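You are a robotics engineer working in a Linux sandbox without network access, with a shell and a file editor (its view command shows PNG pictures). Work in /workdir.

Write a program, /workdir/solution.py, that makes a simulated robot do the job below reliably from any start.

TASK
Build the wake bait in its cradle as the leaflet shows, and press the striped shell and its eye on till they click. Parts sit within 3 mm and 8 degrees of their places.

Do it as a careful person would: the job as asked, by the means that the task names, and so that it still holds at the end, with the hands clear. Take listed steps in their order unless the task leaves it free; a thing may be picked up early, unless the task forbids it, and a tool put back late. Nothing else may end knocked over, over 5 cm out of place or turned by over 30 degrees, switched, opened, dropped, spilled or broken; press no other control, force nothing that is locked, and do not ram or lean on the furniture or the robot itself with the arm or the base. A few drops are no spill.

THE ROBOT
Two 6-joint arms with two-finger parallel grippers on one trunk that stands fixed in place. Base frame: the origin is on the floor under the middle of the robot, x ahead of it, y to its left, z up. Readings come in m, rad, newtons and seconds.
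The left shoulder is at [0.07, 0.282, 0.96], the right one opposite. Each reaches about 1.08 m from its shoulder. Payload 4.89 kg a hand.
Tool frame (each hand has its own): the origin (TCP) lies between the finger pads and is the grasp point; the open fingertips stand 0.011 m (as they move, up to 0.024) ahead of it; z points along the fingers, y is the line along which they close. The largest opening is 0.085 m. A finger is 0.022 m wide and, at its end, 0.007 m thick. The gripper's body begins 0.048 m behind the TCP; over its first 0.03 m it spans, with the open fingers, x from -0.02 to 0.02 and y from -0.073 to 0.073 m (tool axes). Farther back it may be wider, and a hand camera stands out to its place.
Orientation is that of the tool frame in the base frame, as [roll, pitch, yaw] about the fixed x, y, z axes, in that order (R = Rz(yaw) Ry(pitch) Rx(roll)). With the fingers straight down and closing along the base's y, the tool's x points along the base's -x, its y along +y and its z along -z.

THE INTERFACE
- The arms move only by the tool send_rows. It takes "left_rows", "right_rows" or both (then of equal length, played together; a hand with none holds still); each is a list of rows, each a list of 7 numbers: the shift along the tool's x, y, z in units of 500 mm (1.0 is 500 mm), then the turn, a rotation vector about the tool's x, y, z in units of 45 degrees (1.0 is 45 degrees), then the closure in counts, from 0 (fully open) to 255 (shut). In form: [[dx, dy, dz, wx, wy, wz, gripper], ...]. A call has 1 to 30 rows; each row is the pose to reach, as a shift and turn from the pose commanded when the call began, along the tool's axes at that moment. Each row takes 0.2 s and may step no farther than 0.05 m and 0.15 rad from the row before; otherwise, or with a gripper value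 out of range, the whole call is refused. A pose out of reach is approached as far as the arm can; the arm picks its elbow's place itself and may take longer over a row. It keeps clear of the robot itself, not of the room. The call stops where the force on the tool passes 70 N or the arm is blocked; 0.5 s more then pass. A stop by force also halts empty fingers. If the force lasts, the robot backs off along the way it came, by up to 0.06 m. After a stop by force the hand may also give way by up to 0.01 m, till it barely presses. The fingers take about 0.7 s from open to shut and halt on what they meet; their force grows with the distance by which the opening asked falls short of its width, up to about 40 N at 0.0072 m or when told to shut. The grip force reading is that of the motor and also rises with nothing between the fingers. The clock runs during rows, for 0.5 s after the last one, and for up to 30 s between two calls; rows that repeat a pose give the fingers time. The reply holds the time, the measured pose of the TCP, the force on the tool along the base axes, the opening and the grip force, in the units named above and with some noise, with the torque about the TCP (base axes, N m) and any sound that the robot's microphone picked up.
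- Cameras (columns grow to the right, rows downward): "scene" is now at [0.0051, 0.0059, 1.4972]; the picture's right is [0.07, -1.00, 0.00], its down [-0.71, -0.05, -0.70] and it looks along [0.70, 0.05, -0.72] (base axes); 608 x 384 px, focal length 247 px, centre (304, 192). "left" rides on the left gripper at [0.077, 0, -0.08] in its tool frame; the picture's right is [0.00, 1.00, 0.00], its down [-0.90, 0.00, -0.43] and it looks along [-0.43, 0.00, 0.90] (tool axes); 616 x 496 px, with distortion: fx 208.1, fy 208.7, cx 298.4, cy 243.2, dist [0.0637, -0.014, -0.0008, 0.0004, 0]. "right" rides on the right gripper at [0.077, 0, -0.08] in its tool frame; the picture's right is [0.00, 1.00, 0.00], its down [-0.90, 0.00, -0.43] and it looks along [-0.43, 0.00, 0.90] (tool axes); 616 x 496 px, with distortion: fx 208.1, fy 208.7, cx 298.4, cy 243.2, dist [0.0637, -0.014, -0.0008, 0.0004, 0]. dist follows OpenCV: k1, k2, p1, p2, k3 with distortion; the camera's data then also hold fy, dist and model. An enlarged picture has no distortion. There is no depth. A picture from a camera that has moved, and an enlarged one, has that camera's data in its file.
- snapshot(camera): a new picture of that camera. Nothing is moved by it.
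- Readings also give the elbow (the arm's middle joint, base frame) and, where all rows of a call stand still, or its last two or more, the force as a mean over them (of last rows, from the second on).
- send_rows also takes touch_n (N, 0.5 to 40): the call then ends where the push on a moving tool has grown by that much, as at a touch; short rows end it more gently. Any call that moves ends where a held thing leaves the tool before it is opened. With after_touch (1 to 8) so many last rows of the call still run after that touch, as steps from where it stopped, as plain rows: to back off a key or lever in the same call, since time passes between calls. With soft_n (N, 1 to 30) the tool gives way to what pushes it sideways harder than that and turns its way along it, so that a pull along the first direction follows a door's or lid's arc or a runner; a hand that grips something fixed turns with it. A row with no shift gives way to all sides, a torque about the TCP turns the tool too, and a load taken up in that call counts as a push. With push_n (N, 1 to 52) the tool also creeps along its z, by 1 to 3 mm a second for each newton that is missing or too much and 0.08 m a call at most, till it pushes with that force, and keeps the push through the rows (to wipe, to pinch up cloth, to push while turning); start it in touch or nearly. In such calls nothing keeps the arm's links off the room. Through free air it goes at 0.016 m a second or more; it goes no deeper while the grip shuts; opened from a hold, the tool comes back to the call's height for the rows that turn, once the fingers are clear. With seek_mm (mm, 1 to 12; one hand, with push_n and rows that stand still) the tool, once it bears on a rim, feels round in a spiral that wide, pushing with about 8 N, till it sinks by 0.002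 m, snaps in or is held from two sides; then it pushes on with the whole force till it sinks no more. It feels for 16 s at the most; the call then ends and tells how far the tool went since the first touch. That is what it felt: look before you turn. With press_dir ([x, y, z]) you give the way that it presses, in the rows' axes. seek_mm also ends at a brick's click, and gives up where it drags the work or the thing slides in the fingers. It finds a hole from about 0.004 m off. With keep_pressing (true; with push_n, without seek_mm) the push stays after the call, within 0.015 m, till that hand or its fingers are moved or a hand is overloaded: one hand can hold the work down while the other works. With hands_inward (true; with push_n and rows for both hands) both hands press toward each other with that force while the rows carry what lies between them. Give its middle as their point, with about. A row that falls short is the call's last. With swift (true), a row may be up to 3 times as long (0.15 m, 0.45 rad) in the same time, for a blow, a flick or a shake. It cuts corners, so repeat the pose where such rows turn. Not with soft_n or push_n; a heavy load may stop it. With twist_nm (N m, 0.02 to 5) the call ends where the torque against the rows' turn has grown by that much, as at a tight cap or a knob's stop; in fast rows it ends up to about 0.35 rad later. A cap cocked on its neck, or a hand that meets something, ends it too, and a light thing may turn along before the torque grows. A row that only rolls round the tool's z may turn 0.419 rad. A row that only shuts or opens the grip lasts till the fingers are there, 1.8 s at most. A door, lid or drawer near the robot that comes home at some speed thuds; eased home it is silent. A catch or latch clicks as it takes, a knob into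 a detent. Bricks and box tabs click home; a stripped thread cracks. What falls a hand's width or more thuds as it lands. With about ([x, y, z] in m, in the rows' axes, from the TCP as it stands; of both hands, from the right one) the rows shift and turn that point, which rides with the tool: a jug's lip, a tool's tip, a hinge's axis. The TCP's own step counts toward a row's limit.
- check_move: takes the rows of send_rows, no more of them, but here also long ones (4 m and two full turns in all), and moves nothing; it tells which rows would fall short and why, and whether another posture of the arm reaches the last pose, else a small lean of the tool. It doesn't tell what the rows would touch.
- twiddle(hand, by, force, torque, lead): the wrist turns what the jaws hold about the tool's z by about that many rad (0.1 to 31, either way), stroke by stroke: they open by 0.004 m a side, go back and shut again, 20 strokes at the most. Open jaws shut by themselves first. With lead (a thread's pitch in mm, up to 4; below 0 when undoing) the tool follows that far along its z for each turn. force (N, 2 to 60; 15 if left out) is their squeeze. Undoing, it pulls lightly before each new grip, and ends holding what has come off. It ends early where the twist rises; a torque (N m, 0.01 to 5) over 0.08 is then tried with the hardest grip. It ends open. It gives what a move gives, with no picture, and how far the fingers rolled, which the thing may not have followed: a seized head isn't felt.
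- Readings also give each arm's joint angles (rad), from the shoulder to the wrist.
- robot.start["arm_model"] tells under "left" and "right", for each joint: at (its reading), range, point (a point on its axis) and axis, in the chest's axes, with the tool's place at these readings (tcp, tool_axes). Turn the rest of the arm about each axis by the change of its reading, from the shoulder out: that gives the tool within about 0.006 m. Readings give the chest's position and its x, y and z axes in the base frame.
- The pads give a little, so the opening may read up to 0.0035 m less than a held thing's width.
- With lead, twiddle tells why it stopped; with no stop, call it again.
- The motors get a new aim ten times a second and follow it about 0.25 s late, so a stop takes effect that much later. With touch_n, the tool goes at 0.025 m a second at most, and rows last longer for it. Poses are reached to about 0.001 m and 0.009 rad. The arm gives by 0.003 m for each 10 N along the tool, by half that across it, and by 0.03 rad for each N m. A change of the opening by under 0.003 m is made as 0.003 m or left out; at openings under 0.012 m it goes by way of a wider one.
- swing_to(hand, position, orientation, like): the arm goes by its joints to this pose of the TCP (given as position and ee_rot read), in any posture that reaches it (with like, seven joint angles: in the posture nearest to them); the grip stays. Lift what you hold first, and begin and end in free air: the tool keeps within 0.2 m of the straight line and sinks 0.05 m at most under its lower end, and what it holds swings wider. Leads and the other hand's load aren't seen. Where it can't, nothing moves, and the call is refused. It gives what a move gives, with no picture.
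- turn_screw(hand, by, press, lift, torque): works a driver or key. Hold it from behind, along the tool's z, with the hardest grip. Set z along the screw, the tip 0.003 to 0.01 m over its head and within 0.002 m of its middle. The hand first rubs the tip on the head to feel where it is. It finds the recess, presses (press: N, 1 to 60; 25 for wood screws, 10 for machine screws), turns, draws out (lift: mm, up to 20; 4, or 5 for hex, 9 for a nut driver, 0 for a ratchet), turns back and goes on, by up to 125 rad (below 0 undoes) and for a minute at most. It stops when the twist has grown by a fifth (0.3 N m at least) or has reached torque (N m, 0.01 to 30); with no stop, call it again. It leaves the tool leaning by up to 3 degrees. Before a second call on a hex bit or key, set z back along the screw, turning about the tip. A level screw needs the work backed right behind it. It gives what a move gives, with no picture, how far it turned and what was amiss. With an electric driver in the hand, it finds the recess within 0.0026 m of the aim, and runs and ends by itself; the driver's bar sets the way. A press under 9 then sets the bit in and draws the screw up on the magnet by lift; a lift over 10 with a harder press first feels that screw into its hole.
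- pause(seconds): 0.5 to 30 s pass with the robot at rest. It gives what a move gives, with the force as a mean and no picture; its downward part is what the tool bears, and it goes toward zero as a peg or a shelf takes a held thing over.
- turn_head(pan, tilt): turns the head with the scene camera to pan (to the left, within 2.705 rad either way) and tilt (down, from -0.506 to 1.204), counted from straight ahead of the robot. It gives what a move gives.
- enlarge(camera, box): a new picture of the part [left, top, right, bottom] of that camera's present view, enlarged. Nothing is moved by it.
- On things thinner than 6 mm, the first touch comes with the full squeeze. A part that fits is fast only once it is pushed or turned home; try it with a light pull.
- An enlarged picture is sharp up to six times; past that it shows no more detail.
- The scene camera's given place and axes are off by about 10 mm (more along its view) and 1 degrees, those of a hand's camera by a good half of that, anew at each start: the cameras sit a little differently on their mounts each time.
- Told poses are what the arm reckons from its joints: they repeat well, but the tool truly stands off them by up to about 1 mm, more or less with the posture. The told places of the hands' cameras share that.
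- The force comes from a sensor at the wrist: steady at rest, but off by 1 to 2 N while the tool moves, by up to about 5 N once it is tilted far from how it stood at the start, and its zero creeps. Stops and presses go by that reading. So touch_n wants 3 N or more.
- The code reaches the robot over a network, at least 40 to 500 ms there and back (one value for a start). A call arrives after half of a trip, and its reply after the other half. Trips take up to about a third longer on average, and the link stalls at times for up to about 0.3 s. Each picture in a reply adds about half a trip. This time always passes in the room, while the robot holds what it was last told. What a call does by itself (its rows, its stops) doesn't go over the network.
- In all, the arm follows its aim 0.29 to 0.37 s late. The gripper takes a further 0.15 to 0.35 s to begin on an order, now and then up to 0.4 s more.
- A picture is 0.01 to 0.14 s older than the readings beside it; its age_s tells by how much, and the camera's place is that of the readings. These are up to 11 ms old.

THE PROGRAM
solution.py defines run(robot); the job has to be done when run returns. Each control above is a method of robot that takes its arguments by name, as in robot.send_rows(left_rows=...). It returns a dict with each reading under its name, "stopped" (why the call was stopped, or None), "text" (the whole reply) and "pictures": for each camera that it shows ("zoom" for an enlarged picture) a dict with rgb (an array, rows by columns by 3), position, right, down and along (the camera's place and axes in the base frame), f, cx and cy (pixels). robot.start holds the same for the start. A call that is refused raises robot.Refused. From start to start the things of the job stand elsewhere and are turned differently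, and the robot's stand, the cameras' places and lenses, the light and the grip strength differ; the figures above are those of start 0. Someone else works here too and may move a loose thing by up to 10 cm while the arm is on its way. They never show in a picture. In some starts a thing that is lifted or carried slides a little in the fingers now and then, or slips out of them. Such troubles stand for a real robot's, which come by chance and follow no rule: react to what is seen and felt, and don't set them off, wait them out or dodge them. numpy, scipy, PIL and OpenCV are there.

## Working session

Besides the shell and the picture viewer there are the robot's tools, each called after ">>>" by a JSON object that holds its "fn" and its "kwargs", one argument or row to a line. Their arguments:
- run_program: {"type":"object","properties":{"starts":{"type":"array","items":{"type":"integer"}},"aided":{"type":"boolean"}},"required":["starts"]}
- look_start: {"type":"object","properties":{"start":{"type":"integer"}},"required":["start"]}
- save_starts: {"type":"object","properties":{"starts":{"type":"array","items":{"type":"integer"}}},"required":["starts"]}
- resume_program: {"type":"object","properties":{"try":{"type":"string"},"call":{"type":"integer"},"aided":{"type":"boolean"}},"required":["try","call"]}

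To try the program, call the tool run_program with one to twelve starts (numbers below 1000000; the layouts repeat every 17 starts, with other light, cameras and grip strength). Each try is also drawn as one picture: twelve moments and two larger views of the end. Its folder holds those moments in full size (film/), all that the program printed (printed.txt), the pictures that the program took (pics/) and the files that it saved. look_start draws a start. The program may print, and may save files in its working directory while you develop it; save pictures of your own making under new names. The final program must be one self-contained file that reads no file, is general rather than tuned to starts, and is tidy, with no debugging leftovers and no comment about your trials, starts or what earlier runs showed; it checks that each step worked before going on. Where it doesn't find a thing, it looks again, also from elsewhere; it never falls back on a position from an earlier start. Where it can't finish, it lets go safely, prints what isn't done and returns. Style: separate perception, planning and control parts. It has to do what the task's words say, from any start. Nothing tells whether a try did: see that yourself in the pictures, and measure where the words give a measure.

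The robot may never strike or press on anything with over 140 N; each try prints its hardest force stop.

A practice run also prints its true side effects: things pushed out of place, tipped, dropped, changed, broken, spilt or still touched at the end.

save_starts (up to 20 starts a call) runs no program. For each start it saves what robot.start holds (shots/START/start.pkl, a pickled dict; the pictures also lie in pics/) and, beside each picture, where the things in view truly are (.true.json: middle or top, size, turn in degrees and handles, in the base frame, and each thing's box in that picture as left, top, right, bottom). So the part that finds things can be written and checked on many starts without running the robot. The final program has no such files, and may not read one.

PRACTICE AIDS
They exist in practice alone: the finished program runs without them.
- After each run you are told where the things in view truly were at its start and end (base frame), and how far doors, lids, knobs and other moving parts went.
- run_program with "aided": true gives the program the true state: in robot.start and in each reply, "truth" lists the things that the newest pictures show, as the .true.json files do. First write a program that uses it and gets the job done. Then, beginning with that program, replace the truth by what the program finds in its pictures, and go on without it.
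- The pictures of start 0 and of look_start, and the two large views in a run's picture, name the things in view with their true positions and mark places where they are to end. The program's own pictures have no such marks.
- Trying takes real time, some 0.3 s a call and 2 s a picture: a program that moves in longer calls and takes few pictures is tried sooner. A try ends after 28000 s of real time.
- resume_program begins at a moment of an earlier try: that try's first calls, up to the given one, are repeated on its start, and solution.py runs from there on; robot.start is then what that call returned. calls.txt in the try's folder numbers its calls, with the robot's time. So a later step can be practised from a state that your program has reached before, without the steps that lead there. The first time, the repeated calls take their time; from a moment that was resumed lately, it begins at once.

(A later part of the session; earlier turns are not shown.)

```bash
cd /workdir; ls; ls src dev; wc -l src/*.py; cat src/10_head.py src/15_solid.py src/20_hand.py src/25_kit.py
```

```text
dev
pics
runs
shots
solution.py
src
start0
dev:
base0.py
base1.py
boards.pkl
build.py
c1.py
caldata.pkl
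data.py
e1.py
e2.py
e3.py
meas.py
mont.py
off.py
old_src
recal.pkl
recal.py
replay.py
show.py
state1.pkl
truths.py
wrap.py
x0.py
x1.py
x10.py
x11.py
x12.py
x2.py
x3.py
x4.py
x5.py
x6.py
x7.py
x8.py
x9.py
y1.py

src:
10_head.py
15_solid.py
20_hand.py
25_kit.py
30_view.py
34_fit.py
36_bench.py
38_parts.py
40_world.py
50_kin.py
70_arm.py
80_crew.py
  135 src/10_head.py
   62 src/15_solid.py
   46 src/20_hand.py
   68 src/25_kit.py
  129 src/30_view.py
  137 src/34_fit.py
   65 src/36_bench.py
  102 src/38_parts.py
   18 src/40_world.py
  157 src/50_kin.py
   78 src/70_arm.py
  119 src/80_crew.py
 1116 total
"""Build the wake bait in its cradle, in the order of the leaflet.

The file has five parts: geometry and the kit's measures, perception, planning, control, and the job.
Lengths are in metres; a pose is a 4x4 matrix in the base frame unless its name says otherwise.
"""
import functools
import itertools
from dataclasses import dataclass

import cv2
import numpy as np
from scipy import ndimage
from scipy.linalg import block_diag
from scipy.optimize import least_squares
from scipy.spatial import ConvexHull, cKDTree
from scipy.spatial.transform import Rotation

# ======================================================================================
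# Geometry
# ======================================================================================

MM = 1e-3
X, Y, Z = np.eye(3)


class Trouble(Exception):
    """A step did not work."""


def unit(v):
    v = np.asarray(v, float)
    return v / np.maximum(np.linalg.norm(v, axis=-1, keepdims=True), 1e-12)


def pose(p=(0, 0, 0), rot=np.eye(3)):
    p, rot = np.asarray(p, float), np.asarray(rot, float)
    out = np.zeros(np.broadcast_shapes(p.shape[:-1], rot.shape[:-2]) + (4, 4))
    out[..., :3, :3], out[..., :3, 3], out[..., 3, 3] = rot, p, 1
    return out


def shift(x=0.0, y=0.0, z=0.0):
    return pose([x, y, z])


def turn(axis, angle=1.0):
    vec = np.asarray(angle, float)[..., None] * np.asarray(axis, float)
    return pose(rot=Rotation.from_rotvec(vec.reshape(-1, 3)).as_matrix().reshape(vec.shape + (3,)))


def inv(t):
    return np.linalg.inv(t)


def place(t):
    return t[..., :3, 3]


def apply(t, points):
    return np.asarray(points) @ np.swapaxes(t[..., :3, :3], -1, -2) + (place(t) if t.ndim == 2 else place(t)[..., None, :])


def rotvec(t):
    return Rotation.from_matrix(t[..., :3, :3]).as_rotvec()


def heading(t):
    return np.arctan2(t[..., 1, 0], t[..., 0, 0])


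def level(t):
    """The pose with its tilt taken out."""
    return pose(place(t), turn(Z, heading(t))[:3, :3])


def distance(a, b):
    return np.linalg.norm(place(a) - place(b), axis=-1)


def angle_between(a, b):
    return np.arccos(np.clip((unit(a) * unit(b)).sum(-1), -1, 1))


def swing(a, b):
    """The least turn that takes direction a to direction b."""
    return turn(unit(np.cross(a, b)), angle_between(a, b))


def nudged(t, step):
    """The pose shifted by step[:3] and turned about its own origin by step[3:], along the outer axes."""
    return pose(place(t) + step[:3], (turn(step[3:]) @ t)[:3, :3])


def wrap(angle):
    return (angle + np.pi) % (2 * np.pi) - np.pi


def circle(radius, centre=(0, 0, 0), n=40):
    a = np.arange(n) * 2 * np.pi / n
    return np.c_[radius * np.cos(a), radius * np.sin(a), 0 * a] + centre


def tilts(rings):
    """No turn, then rings of turns about level axes, each ring given as (angle, count)."""
    return turn(np.vstack([0 * X, *(circle(angle, n=count) for angle, count in rings)]))


def spins(count):
    return turn(Z, np.arange(count) * 2 * np.pi / count)


def pairs(first, second):
    """Every product of a pose from the first stack and one from the second."""
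    return (first[:, None] @ second[None]).reshape(-1, 4, 4)


def lathe(profile, n=40):
    return np.vstack([circle(r * MM, (0, 0, z * MM), n) for r, z in profile])


def corners(xs, ys, zs):
    return np.array(list(itertools.product(xs, ys, zs)), float)


def trace(loop, step):
    """Evenly spaced points along a closed polygon, with their directions."""
    sides = np.roll(loop, -1, 0) - loop
    ends = np.cumsum(np.linalg.norm(sides, axis=1))
    count = max(8, int(ends[-1] / step))
    s = (np.arange(count) + 0.5) * ends[-1] / count
    i = np.searchsorted(ends, s)
    along = unit(sides[i])
    return loop[i] + sides[i] - along * (ends[i] - s)[:, None], along


class Solid:
    """A convex body, given by its corner points."""

    def __init__(self, points):
        hull = ConvexHull(points)
        self.points = points[hull.vertices]
        self.planes = np.unique(hull.equations.round(6), axis=0)
        self.middle = self.points.mean(0)

    def silhouette(self, viewpoint):
        """The corner points on its outline, anticlockwise as seen from the viewpoint."""
        back = unit(viewpoint - self.middle)
        u = unit(np.cross(back, np.eye(3)[np.argmin(abs(back))]))
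        rays = viewpoint - self.points
        flat = np.c_[rays @ u, rays @ np.cross(back, u)] / (rays @ back)[:, None]
        return self.points[cv2.convexHull(flat.astype(np.float32) * 1000, returnPoints=False)[:, 0]]

    def hides(self, points, viewpoint, margin=0.0):
        """Which points have this body, grown by the margin, between them and the viewpoint."""
        normals = self.planes[:, :3]
        start = points @ normals.T + self.planes[:, 3] - margin
        rate = (viewpoint - points) @ normals.T
        crossing = -start / np.where(abs(rate) < 1e-12, 1e-12, rate)
        enter = np.where(rate < 0, crossing, 0).max(1).clip(0)
        leave = np.where(rate >= 0, crossing, 1).min(1)
        return enter < leave


def box(xs, ys, zs):
    """A block from its bounds in millimetres."""
    return Solid(corners(xs, ys, zs) * MM)


class Grid:
    """Square cells over the bench. An image on it has x along its columns and y along its rows."""

    def __init__(self, centre, half, cell):
        self.corner, self.cell = np.asarray(centre[:2]) - half, cell
        self.size = tuple(int(n) + 1 for n in np.broadcast_to(2 * np.asarray(half) / cell, 2).round())

    def cells(self, points):
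        return (points[..., :2] - self.corner) / self.cell

    def index(self, points):
        cells = self.cells(points).round().astype(int).clip(0, np.array(self.size) - 1)
        return cells[..., 1], cells[..., 0]

    def point(self, column, row, height):
        return np.r_[self.corner + self.cell * np.array([column, row]), height]

    def disc(self, radius):
        n = np.arange(-int(radius / self.cell + 0.01), int(radius / self.cell + 0.01) + 1)
        return (np.hypot(n, n[:, None]) <= radius / self.cell + 0.3).astype(np.uint8)

    def footprint(self, points, margin=0.0):
        """The cells under the convex hull of some points."""
        mask = np.zeros(self.size[::-1], np.uint8)
        hull = cv2.convexHull(self.cells(points).astype(np.float32))
        cv2.fillConvexPoly(mask, (hull * 16).round().astype(np.int32), 1, shift=4)
        return cv2.dilate(mask, self.disc(margin)) > 0


# ======================================================================================
# Measures of the hand
# ======================================================================================

FULL_OPENING = 85 * MM
DOWN = pose(rot=np.diag([-1.0, 1.0, -1.0]))
WRIST_BULGE = np.vstack([circle(0.06, n=12), circle(0.042, -0.042 * Z, 8), -0.06 * Z])


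def tool_turn(yaw, lean=0.0):
    """Fingers down with the camera toward the robot, then leant (above 0 lifts the camera) and yawed."""
    return turn(Z, yaw) @ turn(Y, lean) @ DOWN


def tip_reach(opening):
    """How far the fingertips stand ahead of the tool's origin."""
    return np.sqrt(0.057 ** 2 - (opening / 2 - 0.006) ** 2) - 0.0327


def hand_blocks(opening, swept_to=None):
    """Bounds in millimetres of the blocks that enclose the hand; the pads may sweep to a smaller opening."""
    gap, tip = opening / 2 / MM, tip_reach(opening) / MM
    inner = gap if swept_to is None else swept_to / 2 / MM
    far = max(tip, tip_reach(2 * inner * MM) / MM)
    blocks = [((-20, 20), (-62, 62), (-100, -46)), ((-56, 38), (-38, 38), (-125, -82)),
              ((-40, 40), (-40, 40), (-190, -125)), ((60, 100), (-20, 20), (-120, -80))]
    for s in (1, -1):
        blocks += [((-11, 11), (s * inner, s * (gap + 7.5)), (tip - 38, far)),
                   ((-7, 7), (s * (gap + 7), s * (gap + 13.5)), (tip - 38, tip - 6)),
                   ((-15, 15), (s * gap, s * (gap + 31)), (tip - 56, tip - 39)),
                   ((-20, 20), (s * gap, s * min(73, gap + 48)), (-80, tip - 56))]
    return blocks


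@functools.lru_cache(maxsize=None)
def hand_points(opening_mm):
    """Points all over the hand, and the berth that each needs because of their spacing."""
    points, berths = [], []
    for bounds in hand_blocks(opening_mm * MM):
        spacing, berth = (4, 0) if bounds[2][1] > -10 else (13, 5)
        lattice = corners(*(np.linspace(low, high, int(np.ceil(abs(high - low) / spacing)) + 1) for low, high in bounds))
        points.append(lattice[np.any([np.isin(lattice[:, i], bounds[i]) for i in range(3)], 0)])
        berths += [berth] * len(points[-1])
    return np.vstack(points) * MM, np.array(berths) * MM


# ======================================================================================
# Measures of the kit
# ======================================================================================

@dataclass(eq=False)
class Shape:
    """What a camera can see of a thing: convex bodies, flat rims (loop, normal), and thin bright lines."""
    name: str
    tint: str
    solids: list
    rims: tuple = ()
    lines: tuple = ()
    outlined: int = 1      # how many of the solids show their silhouette


def prism(profile, half_thickness):
    return Solid(np.array([(x, y, z) for y, z in profile for x in (-half_thickness, half_thickness)]) * MM)


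def plug(radius):
    """Body and end faces of a chamfered cylinder 18 mm long."""
    body = Solid(lathe([(radius - 1, -9), (radius, -8), (radius, 8), (radius - 1, 9)]))
    return body, [(circle((radius - 1) * MM, s * 9 * MM * Z), s * Z) for s in (1, -1)]


def dome(side):
    """A shell's outer body, above (1) or below (-1) its flat face."""
    a = np.linspace(0, np.pi, 17)
    across, up = np.sign(np.cos(a)) * abs(np.cos(a)) ** 0.6, np.sin(a).clip(0) ** 0.6
    return Solid(np.vstack([np.c_[0 * a + x, w * across, side * h * up] for x, w, h in STATIONS]))


# A shell's frame lies in its flat face, x toward the tail, y toward the back. Stations: x, half width, height.
STATIONS = MM * np.array([(-95, 6, 5), (-91, 12, 9), (-82, 18, 12.5), (-65, 23, 15.5), (-40, 26, 17.3),
                          (-10, 26.5, 17.5), (20, 25, 16.8), (50, 21, 15), (75, 16.5, 12.5), (95, 12, 10)])
OUTLINE = np.vstack([STATIONS * [1, -1, 0], STATIONS[::-1] * [1, 1, 0]])
SHELL_DEPTH = STATIONS[:, 2].max()
HANGER_SEATS = [shift(x * MM, y * MM) @ turn(Z, np.radians(wire))
                for x, y, wire in ((-78, 0, 180), (-46, -8.5, -90), (52, -4, -90), (78, 0, 0))]
SLUG_SEATS = [shift(x * MM, -8.5 * MM) for x in (-22, 2, 26)]
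BALL_SEATS = [shift(x * MM, 10.5 * MM) for x in (-34, -10, 14)]
LIP_SEAT = shift(-63 * MM, -31 * MM)
POCKETS = [circle(r * MM, place(seat)) for seats, r in ((HANGER_SEATS, 5.27), (SLUG_SEATS, 5.77), (BALL_SEATS, 7.56))
           for seat in seats]
PEGS = MM * np.array([(-87.5, 21.7, 0), (-87.5, -21.7, 0), (68, 23.2, 0), (68, -23.2, 0), (101, 0, 0)])
SOCKET = np.array([-64, 7, 15.5]) * MM
PLATE_HEIGHT, BOARD_HEIGHT = 16 * MM, 8.5 * MM
USUAL_HEIGHT = 0.76                                     # of a bench: a first guess for the head's camera
FIXTURE_HEIGHT, CLUTTER_HEIGHT = 15 * MM, 140 * MM      # allowed for the wooden stands, and for all else

POCKETED = Shape("pocketed shell", "white", [dome(-1)], [(loop, Z) for loop in (OUTLINE, *POCKETS)], outlined=0)
STRIPED = Shape("striped shell", "paint", [dome(1)], [(circle(r * MM, SOCKET), Z) for r in (2.8, 6.9)])
BOARD_EDGE = corners((-0.17, 0.17), (-0.28, 0.28), (0,))[[0, 2, 3, 1]]
BOARD = Shape("board", "board", [Solid(np.vstack([BOARD_EDGE, BOARD_EDGE - BOARD_HEIGHT * Z]))], [(BOARD_EDGE, Z)], outlined=0)
CRADLE = Shape("cradle", "blue", [box((-120, 120), (-60, 60), (-16, 0))]
               + [Solid(lathe([(5, 0), (5, 13), (3, 15)], 16) + peg) for peg in PEGS], lines=(OUTLINE + 0.6 * MM * Z,), outlined=0)
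SLUG = Shape("slug", "grey", [plug(5.5)[0]], plug(5.5)[1])
BARREL = Shape("hanger", "brass", [plug(5)[0]], plug(5)[1])
WIRE = (np.array([(5.5, 0, 0), (19.5, 0, 0)]) * MM, circle(4.1 * MM, 24 * MM * X))
HANGER = Shape("hanger", "brass", BARREL.solids, BARREL.rims, WIRE)
BALL = Shape("ball", "grey", [Solid(lathe([(7 * np.sin(a), 7 * np.cos(a)) for a in np.linspace(0.1, np.pi - 0.1, 19)], 32))])
EYE = Shape("eye", "red", [Solid(lathe([(7, -2.5), (7, 3), (6, 5), (3.7, 6.5)])), Solid(lathe([(2.4, -6.5), (2.4, -2.5)], 20))],
            [(circle(3.7 * MM, 6.5 * MM * Z), Z), (circle(2.4 * MM, -6.5 * MM * Z), -Z)], outlined=2)
LIP = Shape("lip", "lime", [prism([(y, s * z) for y, z in side for s in (1, -1)], 1.5)
                            for side in (((-24, 11.5), (-19, 17.5), (-9, 17.5), (6, 8)), ((6, 7.5), (22.7, 7.5), (24, 6.2)))],
            outlined=2)
```

```bash
cd /workdir; cat src/30_view.py src/34_fit.py
```

```text
# ======================================================================================
# Perception: pictures
# ======================================================================================

def camera_pose(picture):
    axes = np.transpose([picture["right"], picture["down"], picture["along"]])
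    return pose(picture["position"], Rotation.from_matrix(axes).as_matrix())


def ramp(value, zero, one):
    return np.clip((value - zero) / (one - zero), 0, 1)


def blur(image, sigma):
    return cv2.GaussianBlur(image, (0, 0), sigma)


def sample(image, pixels):
    """Image values between the pixels."""
    flat = np.ascontiguousarray(pixels.reshape(-1, pixels.shape[-2], 2), np.float32)
    values = cv2.remap(image, flat, None, cv2.INTER_LINEAR, borderMode=cv2.BORDER_REPLICATE)
    return values.reshape(pixels.shape[:-1] + image.shape[2:])


# Membership in a colour class, from red over green (a), green over blue (b) and brightness.
# All three are logarithmic and counted from the colour of the kit's board.
TINTS = {
    "blue": lambda a, b, light: ramp(a + b, -0.18, -0.3) * ramp(b, -0.06, -0.14),
    "board": lambda a, b, light: ramp(b, 0.13, 0.07) * ramp(light, 0.55, 0.35) * ramp(a - b, -0.3, -0.2) * ramp(a, 0.2, 0.1),
    "red": lambda a, b, light: ramp(a - 0.5 * b, 0.3, 0.55) * ramp(b, 0.8, 0.5),
    "brass": lambda a, b, light: ramp(b - 1.2 * a, 0.22, 0.42) * ramp(a, 0.06, 0.16) * ramp(a, 0.58, 0.43),
    "wood": lambda a, b, light: ramp(a, 0.14, 0.22) * ramp(a, 0.7, 0.5) * ramp(b, 0.18, 0.28) * ramp(b - 1.2 * a, 0.42, 0.22),
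    "lime": lambda a, b, light: ramp(b - 1.5 * a, 0.16, 0.27) * ramp(a, -0.2, -0.1) * ramp(a, 0.2, 0.12) * ramp(b, 0.8, 0.6),
    "paint": lambda a, b, light: ramp(b, 0.45, 0.7),
    "white": lambda a, b, light: ramp(light, 0.3, 0.55) * ramp(np.hypot(a - 0.07, b - 0.12), 0.22, 0.14),
    "grey": lambda a, b, light: ramp(np.hypot(a - 0.05, b - 0.07), 0.33, 0.2) * ramp(light, 0.8, 0.55),
}


class View:
    """A picture without distortion, with the pose of its camera and the images derived from it."""

    def __init__(self, picture, lens=None, blockers=()):
        self.rgb, self.f = picture["rgb"], picture["f"]
        self.centre = np.array([picture["cx"], picture["cy"]]) - 0.5
        self.told, self.lens, self.blockers = camera_pose(picture), lens, list(blockers)
        self.tints = {}

    @property
    def camera(self):
        return self.told @ self.lens.correction if self.lens else self.told

    @property
    def origin(self):
        return place(self.camera)

    def project(self, points):
        local = (points - self.origin) @ self.camera[:3, :3]
        return self.f * local[..., :2] / np.maximum(local[..., 2:], 1e-3) + self.centre

    def pixel_size(self, point):
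        return max((point - self.origin) @ self.camera[:3, 2], 0.01) / self.f

    def inside(self, pixels, border=2):
        return ((pixels >= border) & (pixels < np.array(self.rgb.shape[1::-1]) - 1 - border)).all(-1)

    def sees(self, points):
        pixels = self.project(points)
        return self.inside(pixels) & (sample(self.open, pixels[None])[0] > 0.5)

    def open(self):
        """1 where the camera's own hand is not in the way, else not a number."""
        mask = np.ones(self.rgb.shape[:2], np.float32)
        for solid, where in self.blockers:
            cv2.fillConvexPoly(mask, cv2.convexHull(self.project(apply(where, solid.points)).astype(np.int32)), 0)
        return np.where(cv2.erode(mask, np.ones((9, 9))) > 0, mask, np.nan)

    def soft(self):
        return blur(self.rgb.astype(np.float32), 0.8)

    def colour(self):
        """Red over green, green over blue, and brightness, counted from the board's."""
        red, green, blue = cv2.split(np.log(self.soft + 10) - (self.lens.board_colour if self.lens else 0))
        return red - green, green - blue, green

    def tint(self, name):
        if name not in self.tints:
            self.tints[name] = TINTS[name](*self.colour()).astype(np.float32)
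        return self.tints[name]

    def overhead(self, image, grid, height):
        """An image of this view laid onto a level grid; not a number where the view does not reach."""
        to_camera = self.camera[:3, :3].T @ np.c_[grid.cell * X, grid.cell * Y, grid.point(0, 0, height) - self.origin]
        to_pixels = np.array([[self.f, 0, self.centre[0]], [0, self.f, self.centre[1]], [0, 0, 1]])
        return cv2.warpPerspective((image.T * self.open.T).T, to_pixels @ to_camera, grid.size,
                                   flags=cv2.WARP_INVERSE_MAP | cv2.INTER_LINEAR, borderValue=[np.nan] * 3)


class HandCamera:
    """A hand's camera: its optics, its told mount, and the corrections found for its mount and colours."""

    def __init__(self, picture, tool):
        self.optics = {key: picture[key] for key in ("f", "fy", "cx", "cy", "dist")}
        self.size = np.array(picture["rgb"].shape[1::-1])
        self.told_mount = inv(tool) @ camera_pose(picture)
        self.correction = np.eye(4)
        self.board_colour = np.zeros(3, np.float32)

    @property
    def mount(self):
        return self.told_mount @ self.correction

    def frame(self, tool, target, span):
        """The box of the raw picture that shows the given width around a point."""
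        local = apply(inv(tool @ self.mount), target)
        flat = local[:2] / local[2]
        square, optics = flat @ flat, self.optics
        bend = 1 + optics["dist"][0] * square + optics["dist"][1] * square ** 2
        middle = flat * bend * [optics["f"], optics["fy"]] + [optics["cx"], optics["cy"]]
        half = self.size / 2 * np.clip(span * optics["f"] / local[2] / self.size[0], 1 / 6.1, 0.9)
        middle = np.clip(middle, half, self.size - half)
        return [int(round(v)) for v in (*(middle - half), *(middle + half))]

    def view(self, picture, tool, opening):
        return View(picture, self, [(box(*bounds), tool) for bounds in hand_blocks(opening) if bounds[2][1] > -80])


# ======================================================================================
# Perception: fitting shapes to edges
# ======================================================================================

@dataclass
class Marks:
    """Points on a thing's visible edges and lines in one view, with the edge's direction and the picture's direction across it."""
    points: np.ndarray
    along: np.ndarray
    across: np.ndarray
    kind: np.ndarray


SILHOUETTE, RIM, LINE = range(3)
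POSTURE_ERROR = 0.7 * MM


def marks(shape, at, view, step, blockers=()):
    viewpoint = apply(inv(at), view.origin)
    loops = [(solid.silhouette(viewpoint), SILHOUETTE, solid) for solid in shape.solids[:shape.outlined]]
    loops += [(loop, RIM, None) for loop, normal in shape.rims if unit(viewpoint - loop.mean(0)) @ normal > 0.15]
    loops += [(loop, LINE, None) for loop in shape.lines]
    pieces = []
    for loop, kind, owner in loops:
        points, along = trace(loop, step)
        seen = np.ones(len(points), bool)
        for solid in shape.solids:
            if solid is not owner:
                seen &= ~solid.hides(points, viewpoint, 0.2 * MM if kind == SILHOUETTE else -0.2 * MM)
        pieces.append(np.c_[points, along, np.full(len(points), kind)][seen])
    table = np.vstack(pieces)
    points = apply(at, table[:, :3])
    pixels = view.project(points)
    along = unit(view.project(apply(at, table[:, :3] + 1e-4 * table[:, 3:6])) - pixels)
    seen = view.inside(pixels)
    for solid, where in (*view.blockers, *blockers):
        back = inv(where)
        seen &= ~solid.hides(apply(back, points), apply(back, view.origin), 0.6 * MM)
    return Marks(table[seen, :3], table[seen, 3:6], np.c_[-along[:, 1], along[:, 0]][seen], table[seen, 6].astype(int))


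def probe(view, found, at, reach, tint=None, slip=0):
    """Search across each mark for its edge or line: where that lies in the picture, and how sure it is (0 to 1)."""
    size = view.pixel_size(place(at))
    pixels = view.project(apply(at, found.points)) + slip / size
    reach = max(reach / size, 1.5)
    pitch, width = max(0.5, reach / 16), max(0.9, 0.6 * MM / size)
    offsets = np.arange(-np.ceil((reach + 3 * width) / pitch), np.ceil((reach + 3 * width) / pitch) + 1) * pitch
    comb = pixels[:, None] + offsets[:, None] * found.across[:, None]
    beside = found.across[:, None, ::-1] * [1.5, -1.5]
    profile = (sample(view.soft, comb + beside) + sample(view.soft, comb - beside)) / 2
    level = 30 + ndimage.gaussian_filter1d(profile.mean(2), 3 / pitch, axis=1)
    slope = ndimage.gaussian_filter1d(profile, max(0.8 / pitch, 1), axis=1, order=1)
    response = np.linalg.norm(slope, axis=2) / min(pitch, 0.8) / level
    if tint:
        inner = sample(view.tint(tint), comb - max(2.0, 0.5 * MM / size) * found.across[:, None])
        response *= np.where((found.kind == SILHOUETTE)[:, None], 0.1 + 0.9 * inner, 1)
    ridge = -ndimage.gaussian_filter1d(profile.mean(2), width / pitch, axis=1, order=2) * width / pitch ** 2 / level
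    response = np.where((found.kind == LINE)[:, None], 2 * width * ridge.clip(0), response)
    peaks = (response >= np.roll(response, 1, 1)) & (response >= np.roll(response, -1, 1)) & (abs(offsets) <= reach)
    best = (np.sqrt(response) * peaks * np.exp(-0.5 * (offsets / reach) ** 2)).argmax(1).clip(1, len(offsets) - 2)
    rows = np.arange(len(best))
    before, peak, after = (response[rows, best + i] for i in (-1, 0, 1))
    offset = offsets[best] + pitch * np.clip(0.5 * (before - after) / np.minimum(before - 2 * peak + after, -1e-9), -1, 1)
    sure = ramp(peak, 0.012, 0.05) * peaks[rows, best]
    return pixels + offset[:, None] * found.across, sure


@dataclass(eq=False)
class Fit:
    """A thing's fitted pose, with the share of its marks that the pictures bear out."""
    shape: Shape
    pose: np.ndarray
    support: float


def fit(shape, at, views, reaches, slack, blockers=(), frame=np.eye(4)):
    """Fit a shape's pose to the edges in some views, which may each be a little off against the others.

    The search narrows through the reaches (mm). Slack tells how far the guess may be off,
    along (mm) and about (degrees) the axes of the frame.
    """
    guess, axes, slips = at, np.kron(np.eye(2), frame[:3, :3].T), np.zeros((len(views), 2))
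    stiffness = block_diag(axes.T @ np.diag(1 / np.r_[np.array(slack[:3]) * MM, np.radians(slack[3:])] ** 2) @ axes,
                           np.eye(slips.size) / (POSTURE_ERROR if len(views) > 1 else 1e-6) ** 2)
    step = float(np.clip(np.ptp(shape.solids[0].points) / 70, 0.7 * MM, 1.6 * MM))
    votes = []
    for reach in np.array(reaches) * MM:
        tint = shape.tint if reach > 2.5 * MM else None
        clues = [(i, view, marks(shape, at, view, step, blockers)) for i, view in enumerate(views)]
        clues = [(i, view, found, *probe(view, found, at, reach, tint, slips[i])) for i, view, found in clues if len(found.points) >= 10]
        if not clues:
            return Fit(shape, at, 0.0)
        for narrowing in (1, 0.7, 0.5, 0.3):
            matrix, votes = stiffness.copy(), []
            pull = stiffness @ np.r_[place(guess) - place(at), rotvec(guess @ inv(at)), -slips.ravel()]
            for i, view, found, edges, sure in clues:
                points, size = apply(at, found.points), view.pixel_size(place(at))
                pixels = view.project(points)
                miss = (((edges - pixels) * size - slips[i]) * found.across).sum(1)
                rate = np.stack([((view.project(points + 1e-5 * axis) - pixels) * found.across).sum(1)
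                                 for axis in (X, Y, Z)], 1) * size / 1e-5
                rate = np.c_[rate, np.cross(points - place(at), rate), np.kron(np.eye(len(views))[i], found.across)]
                scale = max(reach * narrowing / 2, 0.6 * size, 0.08 * MM)
                weight = sure / (1 + (miss / scale) ** 2) ** 2 / (3 * scale) ** 2
                matrix += rate.T @ (rate * weight[:, None])
                pull += rate.T @ (miss * weight)
                votes.append(sure * (abs(miss) < max(1.2 * size, 0.3 * MM)))
            change = np.linalg.solve(matrix, pull)
            at, slips = nudged(at, change[:6]), slips + change[6:].reshape(-1, 2)
    return Fit(shape, at, float(np.concatenate(votes).mean()))


def sighting(view, cradle):
    """The cradle's marks in a view, with the places in the picture where they were found."""
    found = marks(CRADLE, cradle, view, 2 * MM)
    edges, sure = probe(view, found, cradle, 0.8 * MM)
    return view, found.points[sure > 0.5], found.across[sure > 0.5], edges[sure > 0.5]


def calibrate(sightings, guess):
    """Correct the hand cameras' mounts so that all sightings agree on a level cradle; returns its pose and the scatter left."""
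    lenses = list(dict.fromkeys(view.lens for view, *_ in sightings))

    def misses(change):
        at = nudged(guess, change[:6])
        for lens, step in zip(lenses, change[6:].reshape(-1, 6)):
            lens.correction = nudged(np.eye(4), step)
        out = [((view.project(apply(at, points)) - edges) * across).sum(1) * view.pixel_size(place(at)) / MM
               for view, points, across, edges in sightings]
        return np.concatenate(out + [change[6:] * 10, 1500 * at[2, :2]])

    rough = least_squares(misses, np.zeros(6 + 6 * len(lenses)), x_scale=1e-3).x
    exact = least_squares(misses, rough, loss="soft_l1", f_scale=0.15, x_scale=1e-3).x
    return level(nudged(guess, exact[:6])), np.percentile(abs(misses(exact)), 90) * MM
```

```bash
cd /workdir; cat src/36_bench.py src/38_parts.py src/40_world.py
```

```text
# ======================================================================================
# Perception: the bench and the large things on it
# ======================================================================================

def consensus(layers, least=1):
    """The mean of overhead images where at least so many views reach, else 0."""
    count = np.isfinite(layers).sum(0)
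    return np.where(count >= least, np.nansum(layers, 0) / np.maximum(count, 1), 0).astype(np.float32)


def morphed(mask, operation, disc):
    return cv2.morphologyEx(mask.astype(np.uint8), operation, disc) > 0


def find_large(shape, views, grid, height, slack, allowed=True):
    """Fit the board, the cradle or a shell where its outline best holds its colour; the slack is that of its height."""
    colour = consensus([view.overhead(view.tint(shape.tint), grid, height) for view in views])
    body = shape.solids[0].points
    stencil, turns, scores = Grid((0, 0), (np.ptp(body) // grid.cell // 1.5 + 6) * grid.cell, grid.cell), spins(90)[:45], []
    for at in turns:
        inside, grown = (stencil.footprint(apply(at, body), margin) for margin in (0, 15 * MM))
        kernel = inside / inside.sum() - 0.7 * (grown & ~inside) / (grown & ~inside).sum()
        scores.append(cv2.filter2D(colour, -1, kernel, borderType=cv2.BORDER_CONSTANT) * allowed)
    i, row, column = np.unravel_index(np.argmax(scores), np.shape(scores))
    guess = pose(grid.point(column, row, height)) @ turns[i]
    reaches = [reach for reach in (12, 6, 3, 1.5, 0.8) if reach * MM > 0.8 * views[0].pixel_size(place(guess))]
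    fits = [fit(shape, guess @ flip, views, reaches, (20, 20, slack, slack / 4, slack / 4, 10)) for flip in spins(2)]
    return max(fits, key=lambda each: each.support)


def median_colour(views, points):
    """The logarithmic colour that most of the points show."""
    colours = np.vstack([sample(view.soft, view.project(points)[None])[0][view.sees(points)] for view in views])
    return np.log(np.median(colours, 0) + 10)


def stands(views, grid, board):
    """The cells on which the wooden stands are; the lip counts with the stand that it hides."""
    layers = [consensus([view.overhead(view.tint("wood") + view.tint("lime"), grid, board[2, 3] + height) for view in views], 2)
              for height in (0.5 * FIXTURE_HEIGHT, 0.9 * FIXTURE_HEIGHT)]
    mask = morphed((np.max(layers, 0) > 0.65) & grid.footprint(apply(board, BOARD_EDGE)), cv2.MORPH_OPEN, grid.disc(2 * MM))
    return morphed(mask, cv2.MORPH_CLOSE, grid.disc(3 * MM))


def bare_table(views, grid, board):
    """The cells where the views show the same green as right around the board."""
    rim = trace(apply(board, BOARD_EDGE + np.sign(BOARD_EDGE) * 15 * MM), 5 * MM)[0] - BOARD_HEIGHT * Z
    layers = []
    for view in views:
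        a, b, light = view.colour()
        colour, seen = blur(np.dstack([(b - a) / 2, light]), 2.5), view.sees(rim)
        if seen.sum() > 20:
            green, light = cv2.split(colour - np.median(sample(colour, view.project(rim[seen])[None])[0], 0))
            layers.append(view.overhead(ramp(abs(green), 0.026, 0.018) * ramp(light, -0.6, -0.4), grid, rim[0, 2]))
    return consensus(layers) > 0.4


def clutter(free, grid):
    """The cells of the large things that stand on the table, from those that are seen to be free."""
    free = morphed(free, cv2.MORPH_OPEN, grid.disc(4 * MM))
    front = np.argmax(free.mean(0) > 0.3)
    taken = ~free & (np.arange(free.shape[1]) > front)
    return morphed(morphed(taken, cv2.MORPH_OPEN, grid.disc(18 * MM)), cv2.MORPH_DILATE, grid.disc(9 * MM))


# ======================================================================================
# Perception: the small parts
# ======================================================================================

class Sheet:
    """A view laid onto a level grid, with its edges as vectors of twice their angle."""

    def __init__(self, view, grid, height):
        self.view, self.grid, self.height = view, grid, height
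        smoothing = 0.4 * grid.cell * view.f / (view.origin[2] - height)
        colour = view.overhead(np.log(blur(view.soft, max(smoothing, 0.3)) + 20), grid, height)
        dx, dy = (cv2.Sobel(colour, cv2.CV_32F, *order) / 8 for order in ((1, 0), (0, 1)))
        edges = np.dstack([(dx * dx - dy * dy).sum(2), (2 * dx * dy).sum(2)])
        self.reached = np.isfinite(edges[..., 0])
        self.edges = blur(np.nan_to_num(edges / (np.hypot(edges[..., :1], edges[..., 1:]) + 0.04 ** 2)), 0.7)

    def cells(self, points):
        """Where points appear on the sheet."""
        rays = points - self.view.origin
        return self.grid.cells(self.view.origin + rays * (self.height - self.view.origin[2]) / rays[..., 2:])

    def lifted(self, image, height):
        """An image on the sheet as it would lie at another height."""
        corner, step = self.cells(np.array([self.grid.point(0, 0, height), self.grid.point(1, 1, height)]))
        return cv2.warpAffine(image, np.c_[np.diag(step - corner), corner], self.grid.size,
                              flags=cv2.WARP_INVERSE_MAP | cv2.INTER_LINEAR, borderValue=np.nan)

    def roundness(self):
        """How far the edges run round each cell like those of a small part, on all sides alike."""
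        n = np.arange(-14 * MM, 14.1 * MM, self.grid.cell)
        angle, ring = np.arctan2(n[:, None], n), np.exp(-0.5 * ((np.hypot(n, n[:, None]) - RR * MM) / (RW * MM)) ** 2)
        waves = [np.cos(2 * angle), np.sin(2 * angle), np.cos(angle), np.sin(angle), 1]
        *harmonics, mean = (sum(cv2.filter2D(self.edges[..., i], -1, wave * waves[i] * ring / ring.sum()) for i in (0, 1))
                            for wave in waves)
        return (mean - np.maximum(KK*np.hypot(*harmonics[:2]), np.hypot(*harmonics[2:]))).clip(0)

    def match(self, shape, at, offsets):
        """How well the shape's marks meet edges, for its pose shifted by each offset."""
        found = marks(shape, at, self.view, 1.5 * MM)
        if len(found.points) < 8:
            return np.zeros(len(offsets))
        cells = self.cells(apply(at, found.points))
        along = self.cells(apply(at, found.points + 1e-4 * found.along)) - cells
        angle = 2 * np.arctan2(along[:, 0], -along[:, 1])
        edges = sample(self.edges, cells + (self.cells(place(at) + offsets) - self.cells(place(at)))[:, None])
        wave = np.c_[np.cos(angle), np.sin(angle)].astype(np.float32)
        met = (edges[..., 0] * wave[:, 0] + edges[..., 1] * wave[:, 1]).clip(-0.2, 0.6)
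        return met.mean(1) - 0.7 * np.linalg.norm(met @ (wave - wave.mean(0)), axis=1) / len(wave)


def spots(tint, sheets, ground, allowed):
    """The places where all sheets show something small of this colour, the clearest first."""
    grid, cues = sheets[0].grid, []
    for sheet in sheets:
        colour = np.nan_to_num(sheet.view.overhead(sheet.view.tint(tint), grid, sheet.height))
        cue = blur(colour, 5 * MM / grid.cell) if tint == LIP.tint else blur(colour, 2 * MM / grid.cell) * sheet.roundness
        cues.append(np.where(sheet.reached, cue, np.nan).astype(np.float32))
    heights = np.arange(ground.min() + 6 * MM, ground.max() + 26 * MM, 3 * MM)
    layers = np.array([consensus([sheet.lifted(cue, height) for sheet, cue in zip(sheets, cues)], 2) * (height > ground + 5 * MM)
                       for height in heights])
    best = layers.max(0) * allowed
    rows, columns = np.nonzero((best == cv2.dilate(best, grid.disc(7 * MM))) & (best > 0.03))
    order = np.argsort(-best[rows, columns])
    return [(grid.point(column, row, heights[layers[:, row, column].argmax()]),best[row,column]) for row, column in zip(rows[order], columns[order])]


PLUG_RESTS = tilts(((0.7, 8), (np.pi / 2, 24)))[:-12]
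RESTS = {
    SLUG: PLUG_RESTS, BARREL: PLUG_RESTS, BALL: tilts(()),
    EYE: pairs(tilts(((0.5, 6), (1.0, 10), (1.4, 12))), turn(X, [0, np.pi])),
    LIP: pairs(spins(36), turn(Y, [0, np.pi / 2])),
}


def best_match(shape, sheets, poses, across, heights):
    """The best of some poses with the best of some offsets, and its score. Each sheet may be off by one step."""
    offsets = corners(across, across, heights)
    scores = np.array([[sheet.match(shape, at, offsets) for at in poses] for sheet in sheets])
    scores = scores.reshape(-1, len(across), len(across), len(heights))
    scores = (0.3 * scores + 0.7 * ndimage.maximum_filter(scores, (1, 3, 3, 1))).reshape(len(sheets), len(poses), -1).mean(0)
    i, j = np.unravel_index(scores.argmax(), scores.shape)
    return pose(offsets[j]) @ poses[i], scores[i, j]


def recognise(shape, sheets, spot, floor):
    """The best pose for a small part that rests on or a little above the floor near a spot."""
    sheets = sorted((sheet for sheet in sheets if sheet.view.sees(spot[None])[0]),
                    key=lambda sheet: np.linalg.norm(sheet.view.origin - spot))[:4]
    views, body = [sheet.view for sheet in sheets], BARREL if shape is HANGER else shape
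    points = np.vstack([solid.points for solid in body.solids])
    rests = [shift(*spot[:2], floor - apply(rest, points)[:, 2].min()) @ rest for rest in RESTS[body]]
    across = np.arange(-7, 8) * 2 * MM if shape is LIP else np.arange(-4, 5) * 1.4 * MM
    at, score = best_match(body, sheets, rests, across, np.arange(0, FIXTURE_HEIGHT, 2 * MM))
    found = fit(body, at, views, (2, 1.2, 0.7), (3, 3, 3, 20, 20, 20))
    if shape is HANGER:
        at, _ = best_match(HANGER, sheets, found.pose @ spins(60), np.arange(-1, 2) * MM, [0])
        found = fit(HANGER, at, views, (2, 1.2, 0.7), (3, 3, 3, 20, 20, 20))
    inner = apply(found.pose, body.solids[0].middle + 0.6 * (body.solids[0].points - body.solids[0].middle))
    found.tint=np.mean([sample(view.tint(shape.tint), view.project(inner)[None]).mean() for view in views])
    found.match=score
    return found
class Bench:
    """What is known of the bench: the cradle, the board, what stands around, and where the parts are."""

    def __init__(self, cradle):
        self.cradle = cradle
        self.grid = Grid(place(cradle), (0.42, 0.62), 1 * MM)
        self.board = None
        self.fixed = np.full(self.grid.size[::-1], self.table + CLUTTER_HEIGHT, np.float32)
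        self.fixed[self.grid.footprint(apply(cradle, CRADLE.solids[0].points), 0.06)] = cradle[2, 3] + 0.02

    @property
    def table(self):
        return self.cradle[2, 3] - PLATE_HEIGHT - BOARD_HEIGHT

    def terrain(self):
        return Terrain(self.grid, self.fixed, self.table - 0.01)
```

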